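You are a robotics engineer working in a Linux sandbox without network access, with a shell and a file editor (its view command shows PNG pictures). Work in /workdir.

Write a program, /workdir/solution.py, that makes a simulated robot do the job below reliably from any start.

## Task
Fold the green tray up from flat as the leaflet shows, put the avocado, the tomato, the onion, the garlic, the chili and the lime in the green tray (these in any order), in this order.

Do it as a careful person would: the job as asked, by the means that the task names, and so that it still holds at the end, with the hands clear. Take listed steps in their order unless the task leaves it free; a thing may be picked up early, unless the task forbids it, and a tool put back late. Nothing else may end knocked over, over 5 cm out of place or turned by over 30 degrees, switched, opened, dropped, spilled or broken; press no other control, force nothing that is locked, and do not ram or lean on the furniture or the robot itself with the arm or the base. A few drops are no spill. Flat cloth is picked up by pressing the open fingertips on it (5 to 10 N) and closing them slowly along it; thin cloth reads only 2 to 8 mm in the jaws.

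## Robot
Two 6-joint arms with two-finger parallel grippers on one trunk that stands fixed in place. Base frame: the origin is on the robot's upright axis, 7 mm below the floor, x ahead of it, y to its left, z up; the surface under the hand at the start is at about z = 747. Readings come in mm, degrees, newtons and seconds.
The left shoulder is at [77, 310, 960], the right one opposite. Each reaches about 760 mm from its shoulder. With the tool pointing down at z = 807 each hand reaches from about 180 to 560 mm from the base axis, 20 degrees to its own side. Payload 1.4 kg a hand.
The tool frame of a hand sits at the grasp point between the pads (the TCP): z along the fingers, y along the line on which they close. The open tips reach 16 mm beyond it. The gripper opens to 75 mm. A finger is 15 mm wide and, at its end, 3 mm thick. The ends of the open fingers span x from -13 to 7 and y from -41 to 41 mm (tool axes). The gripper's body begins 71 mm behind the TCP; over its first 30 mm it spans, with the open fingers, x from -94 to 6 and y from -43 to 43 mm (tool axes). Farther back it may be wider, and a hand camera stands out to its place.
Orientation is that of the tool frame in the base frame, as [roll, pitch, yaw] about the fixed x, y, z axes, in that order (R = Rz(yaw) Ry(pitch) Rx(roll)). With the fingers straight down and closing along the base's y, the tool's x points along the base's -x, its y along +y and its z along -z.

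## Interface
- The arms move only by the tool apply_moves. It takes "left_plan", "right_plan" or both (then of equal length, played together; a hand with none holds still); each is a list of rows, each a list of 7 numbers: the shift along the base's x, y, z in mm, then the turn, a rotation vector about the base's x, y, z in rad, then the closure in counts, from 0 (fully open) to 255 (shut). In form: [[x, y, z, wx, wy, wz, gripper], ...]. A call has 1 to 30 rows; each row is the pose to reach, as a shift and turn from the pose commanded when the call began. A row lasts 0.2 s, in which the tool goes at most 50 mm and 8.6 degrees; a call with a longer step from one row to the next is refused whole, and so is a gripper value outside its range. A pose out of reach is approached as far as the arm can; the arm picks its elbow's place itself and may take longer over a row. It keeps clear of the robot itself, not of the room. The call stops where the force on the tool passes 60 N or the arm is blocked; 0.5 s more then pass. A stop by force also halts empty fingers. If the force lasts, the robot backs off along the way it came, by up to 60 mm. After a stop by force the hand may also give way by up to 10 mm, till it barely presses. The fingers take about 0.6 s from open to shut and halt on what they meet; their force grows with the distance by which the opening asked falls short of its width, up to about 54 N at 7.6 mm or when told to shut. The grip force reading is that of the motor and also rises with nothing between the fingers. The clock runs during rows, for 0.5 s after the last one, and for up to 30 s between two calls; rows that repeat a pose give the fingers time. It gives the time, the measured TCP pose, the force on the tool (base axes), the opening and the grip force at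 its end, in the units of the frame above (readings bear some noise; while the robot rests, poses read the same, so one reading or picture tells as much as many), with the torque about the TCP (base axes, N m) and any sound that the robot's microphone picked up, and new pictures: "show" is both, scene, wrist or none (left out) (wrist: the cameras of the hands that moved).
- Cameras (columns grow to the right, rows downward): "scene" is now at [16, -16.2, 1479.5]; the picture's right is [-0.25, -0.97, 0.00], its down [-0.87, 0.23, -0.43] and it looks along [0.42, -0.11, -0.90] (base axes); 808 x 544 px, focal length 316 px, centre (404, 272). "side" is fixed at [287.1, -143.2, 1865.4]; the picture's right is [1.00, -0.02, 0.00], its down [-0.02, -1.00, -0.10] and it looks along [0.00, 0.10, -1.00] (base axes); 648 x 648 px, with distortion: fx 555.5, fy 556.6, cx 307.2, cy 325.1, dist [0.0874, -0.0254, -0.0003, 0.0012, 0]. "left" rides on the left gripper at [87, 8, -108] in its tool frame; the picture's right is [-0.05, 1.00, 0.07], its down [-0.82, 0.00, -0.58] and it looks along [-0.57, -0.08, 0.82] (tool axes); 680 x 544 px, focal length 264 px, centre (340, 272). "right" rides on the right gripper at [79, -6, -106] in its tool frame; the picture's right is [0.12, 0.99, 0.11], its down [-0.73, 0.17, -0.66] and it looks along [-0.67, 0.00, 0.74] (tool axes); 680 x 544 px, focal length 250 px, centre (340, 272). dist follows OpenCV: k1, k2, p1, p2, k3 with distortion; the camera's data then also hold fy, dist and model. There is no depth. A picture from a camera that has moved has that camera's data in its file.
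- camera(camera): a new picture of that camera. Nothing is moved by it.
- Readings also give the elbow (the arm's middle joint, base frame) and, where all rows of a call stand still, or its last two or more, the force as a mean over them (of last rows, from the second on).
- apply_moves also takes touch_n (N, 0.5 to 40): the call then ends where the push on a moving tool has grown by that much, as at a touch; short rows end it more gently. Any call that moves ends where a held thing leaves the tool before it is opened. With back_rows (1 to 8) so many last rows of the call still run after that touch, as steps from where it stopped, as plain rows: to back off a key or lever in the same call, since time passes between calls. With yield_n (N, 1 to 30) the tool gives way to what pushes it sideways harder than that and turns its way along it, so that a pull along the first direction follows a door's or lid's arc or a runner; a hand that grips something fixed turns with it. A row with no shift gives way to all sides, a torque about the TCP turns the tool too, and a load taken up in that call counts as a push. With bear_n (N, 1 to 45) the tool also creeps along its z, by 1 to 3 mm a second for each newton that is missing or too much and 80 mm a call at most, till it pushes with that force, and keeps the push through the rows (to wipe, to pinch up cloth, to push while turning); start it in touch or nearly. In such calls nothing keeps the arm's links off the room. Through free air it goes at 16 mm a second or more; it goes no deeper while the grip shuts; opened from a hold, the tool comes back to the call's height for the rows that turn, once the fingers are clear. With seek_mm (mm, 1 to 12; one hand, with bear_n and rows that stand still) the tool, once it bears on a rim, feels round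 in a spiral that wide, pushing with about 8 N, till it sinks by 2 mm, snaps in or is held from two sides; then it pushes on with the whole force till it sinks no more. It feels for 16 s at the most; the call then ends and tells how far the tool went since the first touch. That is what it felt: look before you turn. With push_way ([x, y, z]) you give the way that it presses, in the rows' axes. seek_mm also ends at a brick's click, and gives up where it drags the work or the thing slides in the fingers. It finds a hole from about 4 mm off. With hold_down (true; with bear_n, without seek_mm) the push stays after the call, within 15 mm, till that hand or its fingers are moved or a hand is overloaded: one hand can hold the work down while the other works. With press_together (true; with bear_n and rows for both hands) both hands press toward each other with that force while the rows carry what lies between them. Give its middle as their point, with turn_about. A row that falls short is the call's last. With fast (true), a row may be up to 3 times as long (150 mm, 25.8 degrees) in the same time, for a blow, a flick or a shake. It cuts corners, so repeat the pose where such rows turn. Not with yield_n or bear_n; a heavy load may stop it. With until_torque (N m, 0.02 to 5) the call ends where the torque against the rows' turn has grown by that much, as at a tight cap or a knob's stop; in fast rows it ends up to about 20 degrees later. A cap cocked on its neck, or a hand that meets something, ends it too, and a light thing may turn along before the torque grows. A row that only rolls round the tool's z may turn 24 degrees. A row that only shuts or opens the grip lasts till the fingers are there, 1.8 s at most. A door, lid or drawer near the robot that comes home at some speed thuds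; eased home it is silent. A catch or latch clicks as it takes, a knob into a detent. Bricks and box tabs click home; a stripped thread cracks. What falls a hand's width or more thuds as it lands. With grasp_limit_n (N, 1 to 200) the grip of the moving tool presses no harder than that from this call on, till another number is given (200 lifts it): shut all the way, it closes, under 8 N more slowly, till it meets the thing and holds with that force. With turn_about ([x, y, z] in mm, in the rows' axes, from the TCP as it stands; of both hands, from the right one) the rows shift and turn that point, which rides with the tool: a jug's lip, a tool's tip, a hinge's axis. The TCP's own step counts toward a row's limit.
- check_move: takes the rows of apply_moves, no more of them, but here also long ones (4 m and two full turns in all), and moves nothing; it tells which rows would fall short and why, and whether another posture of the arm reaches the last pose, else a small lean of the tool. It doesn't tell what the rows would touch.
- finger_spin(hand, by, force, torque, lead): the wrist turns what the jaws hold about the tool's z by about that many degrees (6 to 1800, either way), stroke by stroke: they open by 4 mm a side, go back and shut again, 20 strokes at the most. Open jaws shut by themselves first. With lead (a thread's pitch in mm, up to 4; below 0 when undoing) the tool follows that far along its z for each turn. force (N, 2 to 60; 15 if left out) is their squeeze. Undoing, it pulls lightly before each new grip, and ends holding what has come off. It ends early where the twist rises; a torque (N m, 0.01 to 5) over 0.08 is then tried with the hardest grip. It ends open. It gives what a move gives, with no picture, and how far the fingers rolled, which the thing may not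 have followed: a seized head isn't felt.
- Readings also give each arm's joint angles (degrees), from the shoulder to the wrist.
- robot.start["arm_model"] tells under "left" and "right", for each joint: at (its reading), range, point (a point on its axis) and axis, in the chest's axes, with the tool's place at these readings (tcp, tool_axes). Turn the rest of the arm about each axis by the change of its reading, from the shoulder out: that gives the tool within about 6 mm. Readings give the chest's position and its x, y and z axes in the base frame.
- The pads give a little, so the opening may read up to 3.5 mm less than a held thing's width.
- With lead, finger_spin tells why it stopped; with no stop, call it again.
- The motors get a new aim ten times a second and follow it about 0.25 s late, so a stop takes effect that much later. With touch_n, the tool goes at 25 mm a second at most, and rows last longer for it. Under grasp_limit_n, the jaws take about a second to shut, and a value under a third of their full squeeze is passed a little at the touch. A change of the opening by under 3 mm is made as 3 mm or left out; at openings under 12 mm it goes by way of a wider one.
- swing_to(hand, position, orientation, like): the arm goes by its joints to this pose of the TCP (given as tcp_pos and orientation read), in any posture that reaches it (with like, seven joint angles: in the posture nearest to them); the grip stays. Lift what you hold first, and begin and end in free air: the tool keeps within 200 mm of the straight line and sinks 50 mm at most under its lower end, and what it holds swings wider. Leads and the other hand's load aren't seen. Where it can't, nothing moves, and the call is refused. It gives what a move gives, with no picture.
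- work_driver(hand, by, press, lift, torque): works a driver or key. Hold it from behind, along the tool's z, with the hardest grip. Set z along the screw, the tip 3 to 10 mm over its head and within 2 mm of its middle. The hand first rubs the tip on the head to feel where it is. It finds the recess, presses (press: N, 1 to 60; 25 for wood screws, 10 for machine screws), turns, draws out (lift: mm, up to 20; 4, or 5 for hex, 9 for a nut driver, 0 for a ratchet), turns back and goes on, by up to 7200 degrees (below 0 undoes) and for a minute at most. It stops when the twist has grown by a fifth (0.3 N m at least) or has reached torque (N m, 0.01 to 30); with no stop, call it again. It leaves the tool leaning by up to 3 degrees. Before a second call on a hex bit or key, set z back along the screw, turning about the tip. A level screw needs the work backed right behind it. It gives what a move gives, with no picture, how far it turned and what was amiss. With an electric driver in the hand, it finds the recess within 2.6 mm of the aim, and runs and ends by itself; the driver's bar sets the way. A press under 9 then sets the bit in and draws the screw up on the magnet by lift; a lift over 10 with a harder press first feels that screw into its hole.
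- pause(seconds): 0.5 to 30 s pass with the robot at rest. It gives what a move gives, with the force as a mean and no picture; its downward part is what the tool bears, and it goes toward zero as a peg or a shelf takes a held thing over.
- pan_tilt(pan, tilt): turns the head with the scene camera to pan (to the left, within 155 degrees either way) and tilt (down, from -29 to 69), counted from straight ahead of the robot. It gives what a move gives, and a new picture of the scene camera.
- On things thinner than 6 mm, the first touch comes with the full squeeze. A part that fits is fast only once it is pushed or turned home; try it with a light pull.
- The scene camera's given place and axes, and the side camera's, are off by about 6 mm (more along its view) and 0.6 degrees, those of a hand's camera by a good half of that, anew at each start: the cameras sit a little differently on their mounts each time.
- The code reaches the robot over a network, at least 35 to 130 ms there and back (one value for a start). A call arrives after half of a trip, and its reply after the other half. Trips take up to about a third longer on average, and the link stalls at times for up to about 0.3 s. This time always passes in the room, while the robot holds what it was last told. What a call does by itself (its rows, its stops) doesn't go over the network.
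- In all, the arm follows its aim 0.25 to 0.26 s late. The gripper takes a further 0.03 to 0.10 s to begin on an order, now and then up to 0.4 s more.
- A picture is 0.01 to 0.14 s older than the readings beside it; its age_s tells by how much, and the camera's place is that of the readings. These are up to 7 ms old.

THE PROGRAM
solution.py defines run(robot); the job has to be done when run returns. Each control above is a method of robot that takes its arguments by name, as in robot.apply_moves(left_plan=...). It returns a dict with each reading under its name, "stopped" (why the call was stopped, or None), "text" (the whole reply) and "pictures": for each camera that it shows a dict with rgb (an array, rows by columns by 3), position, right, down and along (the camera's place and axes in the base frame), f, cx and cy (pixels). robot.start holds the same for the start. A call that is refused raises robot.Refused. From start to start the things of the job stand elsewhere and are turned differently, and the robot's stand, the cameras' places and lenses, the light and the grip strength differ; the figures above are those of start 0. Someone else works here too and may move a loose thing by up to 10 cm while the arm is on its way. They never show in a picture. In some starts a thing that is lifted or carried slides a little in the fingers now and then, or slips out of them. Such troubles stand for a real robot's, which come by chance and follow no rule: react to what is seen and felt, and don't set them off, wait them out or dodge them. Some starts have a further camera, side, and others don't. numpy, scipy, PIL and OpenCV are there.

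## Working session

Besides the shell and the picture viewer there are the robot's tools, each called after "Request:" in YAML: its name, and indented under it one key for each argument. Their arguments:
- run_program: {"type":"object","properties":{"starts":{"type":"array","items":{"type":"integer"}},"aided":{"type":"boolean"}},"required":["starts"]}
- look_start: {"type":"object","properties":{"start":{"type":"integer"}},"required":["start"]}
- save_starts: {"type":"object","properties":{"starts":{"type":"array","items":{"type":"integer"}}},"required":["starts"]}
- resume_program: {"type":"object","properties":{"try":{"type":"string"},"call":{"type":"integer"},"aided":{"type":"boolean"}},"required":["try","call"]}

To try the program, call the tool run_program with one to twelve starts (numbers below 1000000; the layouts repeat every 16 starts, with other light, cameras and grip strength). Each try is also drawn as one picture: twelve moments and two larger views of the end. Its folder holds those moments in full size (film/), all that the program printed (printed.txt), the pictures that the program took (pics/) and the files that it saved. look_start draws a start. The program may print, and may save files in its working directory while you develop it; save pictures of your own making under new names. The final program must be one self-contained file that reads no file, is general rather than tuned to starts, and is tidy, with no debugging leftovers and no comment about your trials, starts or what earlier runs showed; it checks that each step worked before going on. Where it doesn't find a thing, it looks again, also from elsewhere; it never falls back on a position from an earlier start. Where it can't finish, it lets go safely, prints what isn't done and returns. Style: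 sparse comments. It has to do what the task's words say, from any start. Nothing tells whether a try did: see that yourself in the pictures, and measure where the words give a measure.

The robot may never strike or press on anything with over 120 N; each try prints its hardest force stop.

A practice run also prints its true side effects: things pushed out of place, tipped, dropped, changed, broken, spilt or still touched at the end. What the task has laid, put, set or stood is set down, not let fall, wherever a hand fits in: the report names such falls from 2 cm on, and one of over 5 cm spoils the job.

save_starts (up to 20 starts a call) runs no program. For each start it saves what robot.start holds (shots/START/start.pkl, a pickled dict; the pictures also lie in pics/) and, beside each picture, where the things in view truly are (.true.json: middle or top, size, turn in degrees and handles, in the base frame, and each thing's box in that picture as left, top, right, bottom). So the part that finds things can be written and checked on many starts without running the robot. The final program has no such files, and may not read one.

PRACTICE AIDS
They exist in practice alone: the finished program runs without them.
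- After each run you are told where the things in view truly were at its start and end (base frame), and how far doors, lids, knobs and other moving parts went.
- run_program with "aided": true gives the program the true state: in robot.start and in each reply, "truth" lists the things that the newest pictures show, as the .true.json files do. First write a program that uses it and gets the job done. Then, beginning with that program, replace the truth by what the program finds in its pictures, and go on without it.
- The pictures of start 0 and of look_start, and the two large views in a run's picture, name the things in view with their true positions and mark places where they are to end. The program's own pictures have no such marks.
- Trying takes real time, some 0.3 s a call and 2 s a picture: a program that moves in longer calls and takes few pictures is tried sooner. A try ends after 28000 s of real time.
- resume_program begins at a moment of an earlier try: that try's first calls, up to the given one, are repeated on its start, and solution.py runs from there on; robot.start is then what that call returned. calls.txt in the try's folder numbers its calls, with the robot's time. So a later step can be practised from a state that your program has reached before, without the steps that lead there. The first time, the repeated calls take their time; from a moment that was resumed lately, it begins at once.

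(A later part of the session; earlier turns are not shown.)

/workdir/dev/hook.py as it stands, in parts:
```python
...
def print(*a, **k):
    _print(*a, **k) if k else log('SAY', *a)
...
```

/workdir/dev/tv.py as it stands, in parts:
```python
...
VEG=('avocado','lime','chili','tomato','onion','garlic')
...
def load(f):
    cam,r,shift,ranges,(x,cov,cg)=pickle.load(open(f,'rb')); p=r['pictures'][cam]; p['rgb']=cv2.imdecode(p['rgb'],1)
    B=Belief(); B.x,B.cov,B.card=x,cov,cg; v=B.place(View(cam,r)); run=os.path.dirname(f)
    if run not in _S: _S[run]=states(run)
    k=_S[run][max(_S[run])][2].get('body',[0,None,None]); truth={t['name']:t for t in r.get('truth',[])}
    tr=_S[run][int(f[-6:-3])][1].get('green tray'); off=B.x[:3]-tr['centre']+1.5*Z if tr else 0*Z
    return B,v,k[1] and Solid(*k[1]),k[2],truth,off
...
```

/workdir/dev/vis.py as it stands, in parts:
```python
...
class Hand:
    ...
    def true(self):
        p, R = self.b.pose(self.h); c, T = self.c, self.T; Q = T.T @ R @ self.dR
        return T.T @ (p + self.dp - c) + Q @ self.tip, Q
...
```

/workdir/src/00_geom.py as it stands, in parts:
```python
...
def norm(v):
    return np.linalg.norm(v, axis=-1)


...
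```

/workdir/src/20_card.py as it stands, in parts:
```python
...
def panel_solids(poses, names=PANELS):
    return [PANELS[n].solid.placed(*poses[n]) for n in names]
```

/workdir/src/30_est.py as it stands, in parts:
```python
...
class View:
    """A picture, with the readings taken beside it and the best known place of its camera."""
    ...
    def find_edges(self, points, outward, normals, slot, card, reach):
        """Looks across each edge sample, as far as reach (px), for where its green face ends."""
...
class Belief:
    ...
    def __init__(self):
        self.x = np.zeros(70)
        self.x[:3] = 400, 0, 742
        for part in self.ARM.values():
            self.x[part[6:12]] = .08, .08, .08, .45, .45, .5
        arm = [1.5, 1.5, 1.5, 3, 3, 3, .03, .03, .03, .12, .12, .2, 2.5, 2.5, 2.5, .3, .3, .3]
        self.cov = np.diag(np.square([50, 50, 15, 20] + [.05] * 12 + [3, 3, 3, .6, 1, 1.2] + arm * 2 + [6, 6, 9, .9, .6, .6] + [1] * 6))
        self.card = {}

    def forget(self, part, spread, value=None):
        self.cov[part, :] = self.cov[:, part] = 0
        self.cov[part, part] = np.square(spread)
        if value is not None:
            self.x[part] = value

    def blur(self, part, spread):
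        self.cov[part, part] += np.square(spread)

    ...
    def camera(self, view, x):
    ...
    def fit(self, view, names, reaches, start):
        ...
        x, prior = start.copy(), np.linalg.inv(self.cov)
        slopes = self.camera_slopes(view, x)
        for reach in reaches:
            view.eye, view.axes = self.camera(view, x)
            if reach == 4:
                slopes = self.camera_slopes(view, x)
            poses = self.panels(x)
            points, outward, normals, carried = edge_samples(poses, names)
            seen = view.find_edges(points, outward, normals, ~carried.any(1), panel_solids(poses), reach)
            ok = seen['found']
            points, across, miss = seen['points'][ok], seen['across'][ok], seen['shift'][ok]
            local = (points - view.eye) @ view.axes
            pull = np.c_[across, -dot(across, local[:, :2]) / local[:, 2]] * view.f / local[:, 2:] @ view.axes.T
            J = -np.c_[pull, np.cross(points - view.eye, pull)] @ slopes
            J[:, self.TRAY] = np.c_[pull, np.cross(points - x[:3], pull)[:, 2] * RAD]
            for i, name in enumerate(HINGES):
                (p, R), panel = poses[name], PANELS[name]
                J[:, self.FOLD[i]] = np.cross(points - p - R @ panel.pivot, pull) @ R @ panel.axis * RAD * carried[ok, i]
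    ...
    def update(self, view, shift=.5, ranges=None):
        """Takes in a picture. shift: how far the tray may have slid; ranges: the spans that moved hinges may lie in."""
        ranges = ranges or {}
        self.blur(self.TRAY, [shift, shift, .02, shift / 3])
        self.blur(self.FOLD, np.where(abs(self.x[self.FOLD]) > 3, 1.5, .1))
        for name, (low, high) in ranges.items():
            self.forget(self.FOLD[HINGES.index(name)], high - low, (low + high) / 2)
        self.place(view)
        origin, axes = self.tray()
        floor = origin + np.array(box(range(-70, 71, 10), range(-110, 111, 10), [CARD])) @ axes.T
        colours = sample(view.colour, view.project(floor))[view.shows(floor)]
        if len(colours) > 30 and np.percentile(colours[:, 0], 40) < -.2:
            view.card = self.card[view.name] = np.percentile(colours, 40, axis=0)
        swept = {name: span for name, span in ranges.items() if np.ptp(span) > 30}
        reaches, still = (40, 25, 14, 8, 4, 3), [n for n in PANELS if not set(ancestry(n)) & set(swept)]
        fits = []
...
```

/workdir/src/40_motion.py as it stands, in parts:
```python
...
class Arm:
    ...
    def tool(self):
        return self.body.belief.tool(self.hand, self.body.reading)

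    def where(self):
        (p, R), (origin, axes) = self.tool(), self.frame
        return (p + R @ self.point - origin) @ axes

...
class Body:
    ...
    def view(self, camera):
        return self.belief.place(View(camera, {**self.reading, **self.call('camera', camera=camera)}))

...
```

Request:
resume_program:
  try: "083_start10"
  call: 301
  aided: true

```text
start 10: the program ran to its end; ended at 716 s after 100 calls; force stops 0; side effects: gk lime on the floor; gk lime was dropped, not set down; picture: runs/087_start10/film.png
truly, at the start (base frame, mm): green tray middle [402.0, 30.0, 750.0], turned 86.0 degrees; avocado middle [606.0, 376.0, 776.0], turned -167.0 degrees; green tray inside top [398.0, 30.0, 751.0], turned 86.0 degrees; tomato middle [584.0, -265.0, 771.0], turned -143.0 degrees; onion middle [479.0, -236.0, 776.0], turned -64.0 degrees; garlic middle [785.0, -288.0, 770.0], turned -114.0 degrees; chili middle [340.0, 423.0, 759.0], turned 67.0 degrees; lime middle [604.0, 471.0, 769.0], turned 18.0 degrees; green tray left inner wall middle [387.0, -189.0, 750.0], turned to 0.0 degrees (shut 90.0, open 0.0); green tray left wall top middle [389.0, -160.0, 750.0], turned to 0.0 degrees (shut 90.0, open 0.0); green tray left back ear middle [279.0, -132.0, 750.0], turned to 0.0 degrees (shut 90.0, open 0.0); green tray left outer wall middle [391.0, -130.0, 750.0], turned to 0.0 degrees (shut 90.0, open 0.0); green tray right back ear middle [302.0, 206.0, 750.0], turned to 0.0 degrees (shut 90.0, open 0.0); green tray right inner wall middle [417.0, 248.0, 750.0], turned to 0.0 degrees (shut 90.0, open 0.0); green tray right wall top middle [415.0, 219.0, 750.0], turned to 0.0 degrees (shut 90.0, open 0.0); green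 tray left front ear middle [502.0, -147.0, 750.0], turned to 0.0 degrees (shut 90.0, open 0.0)
truly, at the end (base frame, mm): green tray middle [373.0, 65.0, 750.0], turned 95.0 degrees; avocado middle [325.0, 131.0, 779.0], turned 158.0 degrees; green tray inside top [369.0, 64.0, 751.0], turned 95.0 degrees; tomato middle [404.0, 6.0, 774.0], turned -120.0 degrees; onion middle [351.0, -17.0, 779.0], turned -7.0 degrees; garlic middle [785.0, -288.0, 770.0], turned -114.0 degrees; chili middle [367.0, 357.0, 759.0], turned 65.0 degrees; lime middle [-684.0, 657.0, 32.0], turned -106.0 degrees; green tray right wall top middle [362.0, 195.0, 803.0], turned to 89.7 degrees (shut 90.0, open 0.0); green tray right outer wall middle [362.0, 198.0, 777.0], turned to 89.5 degrees (shut 90.0, open 0.0); green tray right inner wall middle [363.0, 191.0, 777.0], turned to 89.6 degrees (shut 90.0, open 0.0); green tray right front ear middle [410.0, 198.0, 776.0], turned to 89.7 degrees (shut 90.0, open 0.0); green tray left wall top middle [385.0, -65.0, 803.0], turned to 89.3 degrees (shut 90.0, open 0.0)
truly, parts that move: green tray left inner wall turns from 90 (shut) to 0 (open) degrees: 0 at the start, 0 to 89.9 on the way, 89.9 at the end; green tray left wall top turns from 90 (shut) to 0 (open) degrees: 0 at the start, 0 to 89.3 on the way, 89.3 at the end; green tray left back ear turns from 90 (shut) to 0 (open) degrees: 0 at the start, 0 to 89.7 on the way, 89.7 at the end; green tray left outer wall turns from 90 (shut) to 0 (open) degrees: 0 at the start, 0 to 89.5 on the way, 89.5 at the end; green tray right back ear turns from 90 (shut) to 0 (open) degrees: 0 at the start, 0 to 89.7 on the way, 89.7 at the end; green tray right inner wall turns from 90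 (shut) to 0 (open) degrees: 0 at the start, 0 to 89.6 on the way, 89.6 at the end; green tray right wall top turns from 90 (shut) to 0 (open) degrees: 0 at the start, 0 to 89.7 on the way, 89.7 at the end; green tray left front ear turns from 90 (shut) to 0 (open) degrees: 0 at the start, 0 to 89.7 on the way, 89.7 at the end
```

```bash
cd /workdir && cat runs/087_start10/log.txt | cut -c1-170; grep -v "^#[0-9]* \(park\|rise\)" runs/087_start10/moves.txt | tr '\n' ';'; cat runs/087_start10/printed.txt
```

```text
#306 survey T [386,61,752,4]  a[5,0]0.8 c[-1,-3]0.8 g[1,-8]0.5 l[4,-1]0.4 o[-7,0]0.7 t[-3,-4]1.4
#309 ~sees [-1,-2] [99,57,54] 0.9
#311 ~settle [614,374,779] lean20 yaw8 w75 [0,0,0] F[-3,-1,1] True
#314 pick avocado w55.5 [0,0,-2]
#316 ~place l 116/45 B93(89) F91(89) T[386  61 752   4] tip[-30  66 100] w56 F[-1  1 -2]
#318 ~settle [-30,68,32] lean0 yaw-30 w56 [0,0,1] F[0,-1,-2] True
#320 place True
#324 survey T [383,63,752,4]  A[7,0]0.9 c[0,-4]0.8 g[2,-8]0.4 l[4,-2]0.5 o[-7,0]0.6 t[-3,-4]1.4
#327 ~sees [-5,-2] [66,24,21] 0.9
#329 ~settle [344,419,762] lean0 yaw63 w52 [1,0,1] F[-1,0,0] True
#332 pick chili w0.0 None
#336 survey T [382,64,752,4]  A[7,-1]0.9 c[-1,-4]1.2 g[1,-7]0.5 l[3,-2]0.5 o[-7,0]0.6 t[-3,-3]1.4
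#339 ~sees [-11,-1] [51,51,51] 0.7
#341 ~settle [476,-238,777] lean0 yaw8 w75 [0,1,-2] F[-1,0,0] True
#344 pick onion w51.7 [0,0,-3]
#346 ~place r 156/15 F86(89) rf90(90) T[382  66 752   4] tip[-37 -86 102] w52 F[-2 -2  0]
#348 ~settle [-36,-84,28] lean0 yaw60 w52 [0,-1,1] F[-1,-1,3] True
#350 place True
#354 survey T [381,66,752,4]  A[7,-1]0.9 c[-1,-5]0.9 g[1,-7]0.5 l[3,-3]0.5 O[-4,0]0.9 t[-3,-4]1.4
#357 ~sees [2,-5] [61,58,45] 1.2
#359 ~settle [593,-269,774] lean12 yaw-17 w74 [0,2,1] F[-6,-1,1] True
#362 pick tomato w50.5 [2,0,1]
#364 ~place r 115/76 Lo92 T[380  66 752   4] tip[ 31 -60 103] w50 F[-3 -3 -1]
#366 ~settle [30,-60,25] lean0 yaw-0 w50 [1,0,2] F[-1,0,-1] True
#368 place True
#372 survey T [380,66,752,4]  A[6,-2]0.9 c[-2,-5]0.9 g[-1,-7]0.5 l[2,-3]0.5 O[-5,0]1.2 T[-2,-1]1.6
#375 ~sees [2,-3] [54,45,43] 0.4
#377 ~settle [613,469,773] lean24 yaw26 w71 [-2,-1,4] F[-6,-2,5] True
#380 pick lime w39.5 [6,0,4]
#382 ~place l 133/129 T[380  66 752   4] tip[ 42  91 101] w40 F[-2  1 -1]
#388 ~place l 176/132 T[380  65 752   4] tip[ 40  92 102] w40 F[-2  3 -1]
#394 ~place l 139/135 rb90(90) T[380  65 752   4] tip[ 42  90 101] w40 F[-3  1 -1]
  #399 heard: thud
FAILED a place is out of reach for the left arm
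  #400 heard: thud
#307 pick l [390 373 884] w74.9 g0 [-3  0 -1];#308 pick l [587 371 855] w74.9 g0 [-4  0  0];#310 settle l [596 371 826] w74.9 g0 [-4  0  0];#311 settle l [614 374 779] w74.9 g0 [-3 -1  1];#312 pick l [614 375 777] w55.5 g8 [-2  1 -1];#313 pick l [591 371 851] w55.5 g7 [ 6  1 -2];#314 pick l [392 369 851] w55.5 g7 [ 4  1 -1];#315 place l [-29  67  99] w55.5 g7 [-1  1 -2];#317 settle l [-30  66  89] w55.5 g7 [1 0 0];#318 settle l [-30  68  34] w55.5 g7 [ 0 -1 -2];#319 place l [-30  69  34] w66.5 g0 [-2  1  1];#320 place l [-30  68  72] w66.5 g0 [ 0 -1 -1];#325 pick l [349 418 884] w74.5 g0 [1 0 0];#326 pick l [348 417 853] w74.5 g0 [2 1 0];#328 settle l [343 419 813] w51.7 g0 [1 0 1];#329 settle l [345 419 763] w51.7 g0 [-1  0  0];#330 pick l [345 419 762] w0.0 g0 [-1  0  0];#331 pick l [344 420 853] w0.0 g0 [ 1  0 -2];#332 pick l [344 419 853] w0.0 g0 [ 2  1 -1];#337 pick r [ 388 -238  886] w74.9 g0 [-3  0 -1];#338 pick r [ 479 -237  855] w74.9 g0 [-4 -1  0];#340 settle r [ 476 -239  830] w74.9 g0 [0 1 1];#341 settle r [ 476 -237  776] w74.9 g0 [-1  0  0];#342 pick r [ 476 -238  774] w51.7 g14 [-2 -1  0];#343 pick r [ 476 -238  852] w51.7 g14 [ 4  0 -1];#344 pick r [ 388 -239  853] w51.7 g14 [ 3  0 -1];#345 place r [-37 -83 102] w51.7 g14 [-2 -2  0];#347 settle r [-37 -83  92] w51.7 g14 [1 0 1];#348 settle r [-36 -85  28] w51.7 g14 [-1 -1  3];#349 place r [-35 -84  28] w62.7 g0 [0 0 1];#350 place r [-37 -84  67] w62.7 g0 [ 0 -1  0];#355 pick r [ 388 -263  885] w74.5 g0 [-3  0 -1];#356 pick r [ 577 -263  853] w74.5 g0 [-5  0  0];#358 settle r [ 580 -266  823] w74.5 g0 [-6 -2  0];#359 settle r [ 593 -267  775] w74.5 g0 [-6 -1  1];#360 pick r [ 595 -268  775] w50.5 g3 [-2  1  0];#361 pick r [ 576 -263  852] w50.5 g4 [-5 -1 -2];#362 pick r [ 389 -263  854]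 w50.5 g4 [ 1  0 -2];#363 place r [ 29 -60 102] w50.5 g4 [-3 -3 -1];#365 settle r [ 29 -60  90] w50.5 g4 [4 2 0];#366 settle r [ 31 -60  27] w50.5 g4 [-1  0 -1];#367 place r [ 31 -60  26] w61.6 g0 [2 2 0];#368 place r [ 29 -60  65] w61.6 g0 [ 0 -1 -1];#373 pick l [390 460 885] w74.9 g0 [-3 -1  0];#374 pick l [584 459 854] w74.9 g0 [5 2 1];#376 settle l [592 462 820] w71.1 g0 [-4 -2  0];#377 settle l [611 468 777] w71.1 g0 [-6 -2  5];#378 pick l [614 475 778] w39.5 g7 [2 2 6];#379 pick l [583 460 850] w39.5 g7 [-4 -2 -2];#380 pick l [391 459 853] w39.5 g6 [-3 -1 -1];#381 place l [ 42  91 101] w39.5 g7 [-2  1 -1];#387 place l [ 40  92 102] w39.5 g6 [-2  3 -1];#393 place l [ 42  90 101] w39.5 g6 [-3  1 -1];#399 place l [300 470 962] w50.5 g0 [-1  0  0];#400 let_go l [300 470 961] w74.5 g0 [-1 -1  0];#401 let_go r [ 301 -470  961] w74.9 g0 [ 2 -2  1];
```

View /workdir/runs/087_start10/film.png

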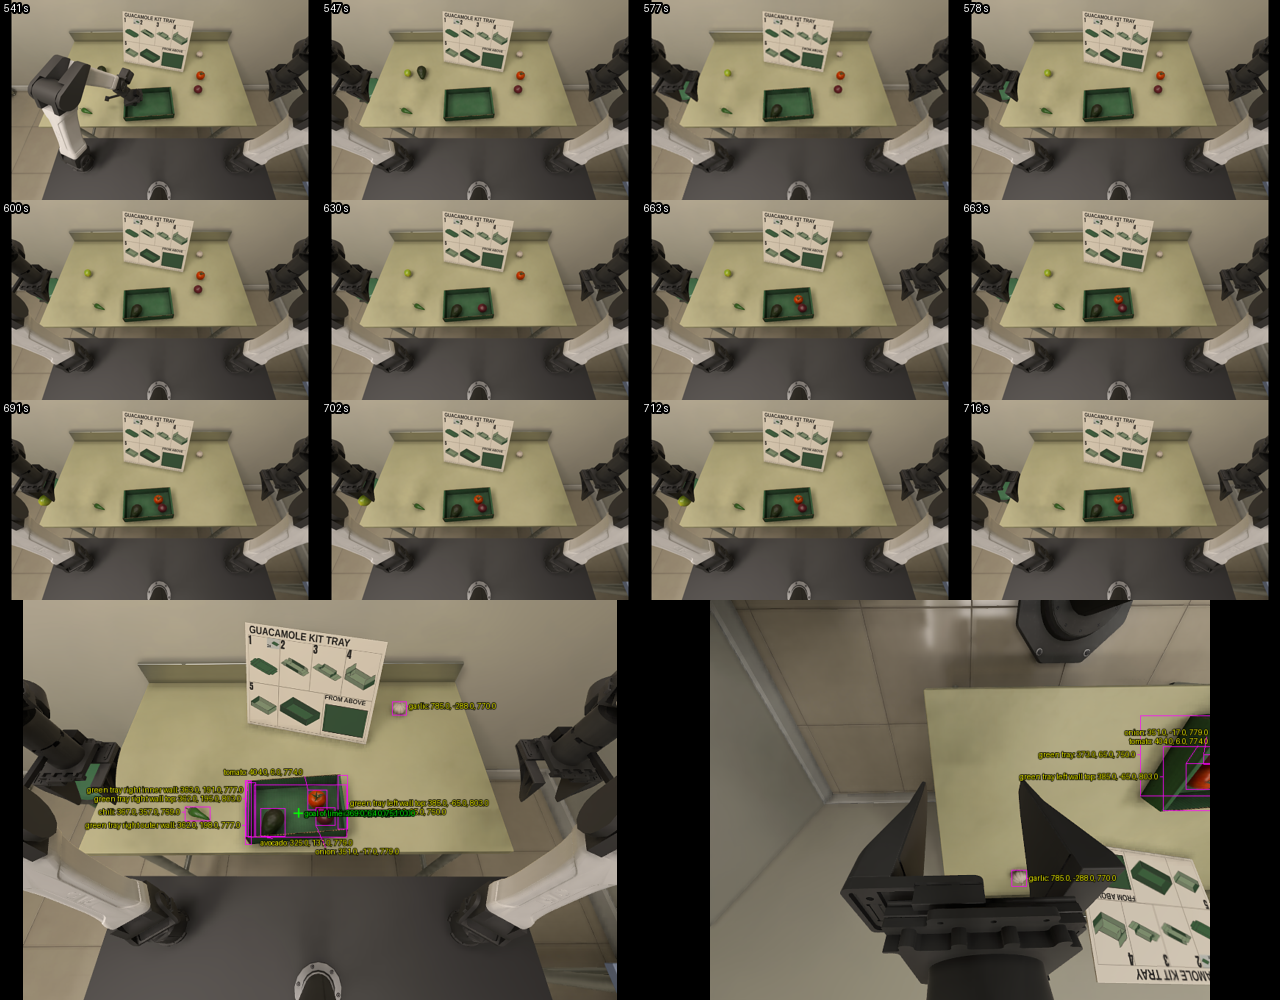

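```bash
cd /workdir && cat dev/ov.py && python3 dev/ov.py 087_start10 316 364 382 388
```

```text
# ov.py RUN n1 n2 ... : redo these looks and draw them
exec(open('/workdir/dev/base.py').read())
def redo(run,n):
    cam,r,shift,ranges,(x,cov,cg)=pickle.load(open(f'{run}/look{n:03d}.pk','rb')); p=r['pictures'][cam]; p['rgb']=cv2.imdecode(p['rgb'],1)
    B=Belief(); B.x,B.cov,B.card=x,cov,cg; v=View(cam,r); t=time.time(); g=B.update(v,shift,ranges)
    print(n,v.match.hits,v.match.misses,B.x[:4],B.x[B.FOLD],'sd',np.sqrt(np.diag(B.cov))[B.FOLD].round(),'%.1fs'%(time.time()-t)); return B,v
if __name__=='__main__':
    run=sorted(glob.glob('/workdir/runs/'+sys.argv[1]+('' if '_' in sys.argv[1] else '*')))[0]
    ims=[overlay(*redo(run,int(n))) for n in sys.argv[2:]]; c=min(len(ims),3 if len(ims)!=4 else 2); grid(ims,c,min(680,1440//c))
316 116 45 [386.2  61.5 751.8   4. ] [93.4 89.5 89.5 90.5 89.7 89.5 90.8 89.5 89.5 90.2 89.5 89.5] sd [1. 5. 4. 1. 5. 5. 2. 5. 4. 2. 4. 4.] 0.8s
364 115 76 [379.6  66.  751.8   4.4] [92.7 89.5 89.5 92.2 89.2 89.5 84.8 89.  89.5 90.1 89.2 89.5] sd [2. 6. 5. 2. 6. 6. 2. 6. 5. 2. 5. 5.] 0.9s
382 133 129 [380.   65.7 751.8   4.4] [92.6 89.5 89.5 91.4 89.1 89.5 84.7 89.  89.5 89.6 89.1 89.5] sd [2. 6. 6. 2. 6. 6. 2. 6. 6. 2. 6. 6.] 0.9s
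388 176 132 [380.4  65.3 751.8   4.4] [92.5 89.5 89.5 91.3 89.1 89.5 84.6 88.7 89.5 89.6 89.1 89.5] sd [2. 7. 6. 2. 7. 7. 2. 6. 6. 2. 6. 6.] 0.8s
```

View /workdir/view/a.png

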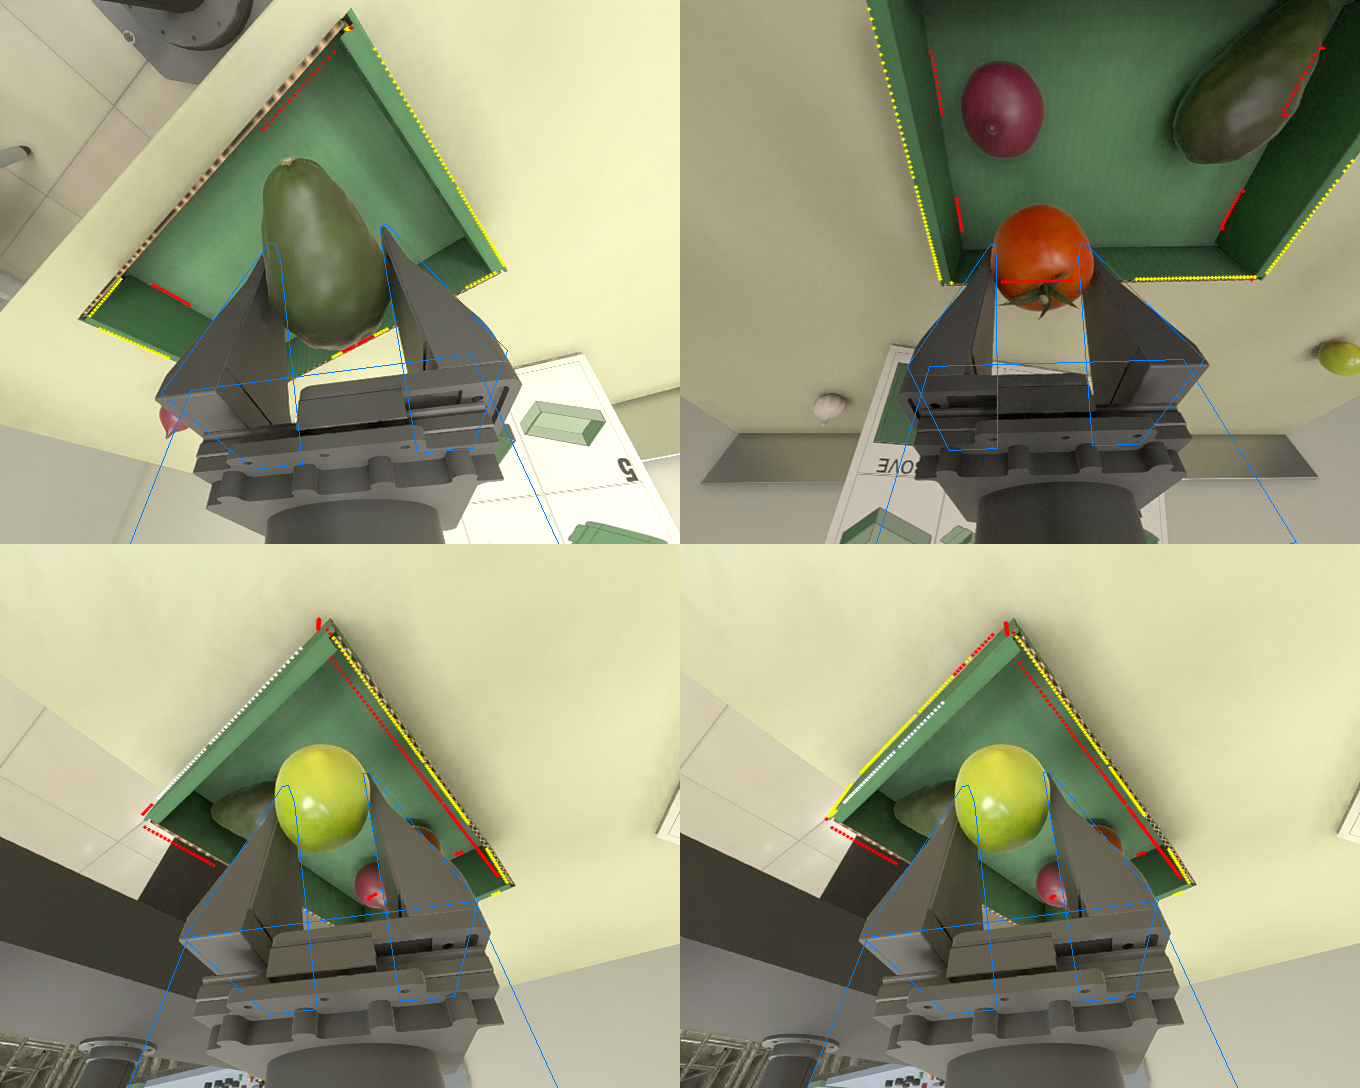

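```bash
cd /workdir && cat > /tmp/t5.py <<'E'
__name__='x'; exec(open('/workdir/dev/tv.py').read())
S={}
for f in sorted(glob.glob('/workdir/shots/*/pics/*scene.true.json')):
    d=json.load(open(f)); d=d if isinstance(d,list) else d.get('things',d)
    for t in d:
        if t['name'] in VEG: S.setdefault(t['name'],[]).append(t['size'])
for n,s in S.items(): s=np.array(s); print(n,len(s),s.mean(0),s.std(0),s.min(0),s.max(0))
for f in sorted(glob.glob('/workdir/runs/087_start10/view*.pk')):
    B,v,leaf,edge,truth,off=load(f)
    if v.name=='scene': continue
    p,R=B.tool(v.name,v.reading); n=min((k for k in VEG if k in truth),key=lambda k:norm(p+80*R[:,2]-truth[k]['centre']))
    print(f[-6:-3],{k:x for k,x in truth[n].items() if k!='box'})
E
python3 /tmp/t5.py
```

```text
avocado 32 [90.3 57.4 54.3] [3.5 2.2 2.2] [82. 52. 49.] [95. 60. 57.]
tomato 32 [54.  54.2 40.9] [2.4 2.3 2.1] [50. 50. 38.] [58. 58. 44.]
onion 32 [51.2 51.8 53.4] [2.8 2.8 2.7] [47. 48. 50.] [55. 56. 58.]
garlic 32 [48. 48. 43.] [0. 0. 0.] [48. 48. 43.] [48. 48. 43.]
chili 32 [84.5 26.9 20.9] [3.7 1.1 0.9] [77. 25. 19.] [90. 29. 22.]
lime 32 [54.3 45.6 44.1] [2.3 1.8 1.9] [51. 43. 41.] [58. 49. 47.]
309 {'name': 'avocado', 'centre': [606.0, 376.0, 776.0], 'size': [91.0, 58.0, 55.0], 'yaw': -167.0, 'tilt': 0, 'foot_top_z': [748.0, 803.0]}
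327 {'name': 'chili', 'centre': [340.0, 423.0, 759.0], 'size': [86.0, 27.0, 21.0], 'yaw': 67.0, 'tilt': 0, 'foot_top_z': [748.0, 770.0]}
339 {'name': 'onion', 'centre': [479.0, -236.0, 776.0], 'size': [53.0, 53.0, 55.0], 'yaw': -64.0, 'tilt': 0, 'foot_top_z': [748.0, 804.0]}
357 {'name': 'tomato', 'centre': [584.0, -265.0, 771.0], 'size': [54.0, 55.0, 44.0], 'yaw': -143.0, 'tilt': 0, 'foot_top_z': [748.0, 793.0]}
375 {'name': 'lime', 'centre': [604.0, 471.0, 769.0], 'size': [51.0, 43.0, 41.0], 'yaw': 18.0, 'tilt': 0, 'foot_top_z': [748.0, 790.0]}
```

```bash
cd /workdir && python3 - <<'E'
s=open('src/30_est.py').read()
s=s.replace("""        self.card = {}

""","""        self.card, self.finished = {}, False

""")
s=s.replace("""        self.blur(self.FOLD, np.where(abs(self.x[self.FOLD]) > 3, 1.5, .1))
""","""        self.blur(self.FOLD, np.where(abs(self.x[self.FOLD]) > 3, 1.5, .1))
        if self.finished:
            self.forget(self.FOLD, .7, 90)
""")
s=s.replace("""            seen = view.find_edges(points, outward, normals, ~carried.any(1), panel_solids(poses), reach)
""","""            seen = view.find_edges(points, outward, normals, ~(carried.any(1) | self.finished), panel_solids(poses), reach)
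""")
open('src/30_est.py','w').write(s)
s=open('dev/ov.py').read()
s=s.replace("v=View(cam,r); t=","B.finished=bool(os.environ.get('FIN')); v=View(cam,r); t=").replace("; return B,v","; v.eye,v.axes=B.camera(v,v.match.x); return B,v")
open('dev/ov.py','w').write(s)
E
FIN=1 python3 dev/ov.py 087_start10 346 364 382 388
```

```text
346 168 0 [378.4  65.4 751.8   4.2] [90.  90.  90.  90.  90.  90.  90.2 90.  90.  89.4 90.  90. ] sd [1. 1. 1. 1. 1. 1. 0. 1. 1. 0. 1. 1.] 0.1s
364 113 20 [378.1  65.7 751.9   4.4] [90.1 90.  90.  90.3 90.  90.  90.  90.  90.  90.3 90.  90. ] sd [1. 1. 1. 1. 1. 1. 1. 1. 1. 1. 1. 1.] 0.1s
382 70 36 [378.5  68.7 751.8   4.6] [90.  90.  90.  89.9 90.  90.  90.  90.  90.  90.  90.  90. ] sd [1. 1. 1. 1. 1. 1. 1. 1. 1. 1. 1. 1.] 0.7s
388 70 36 [378.6  68.7 751.8   4.6] [90.  90.  90.  89.9 90.  90.  90.  90.  90.  90.  90.  90. ] sd [1. 1. 1. 1. 1. 1. 1. 1. 1. 1. 1. 1.] 0.7s
```

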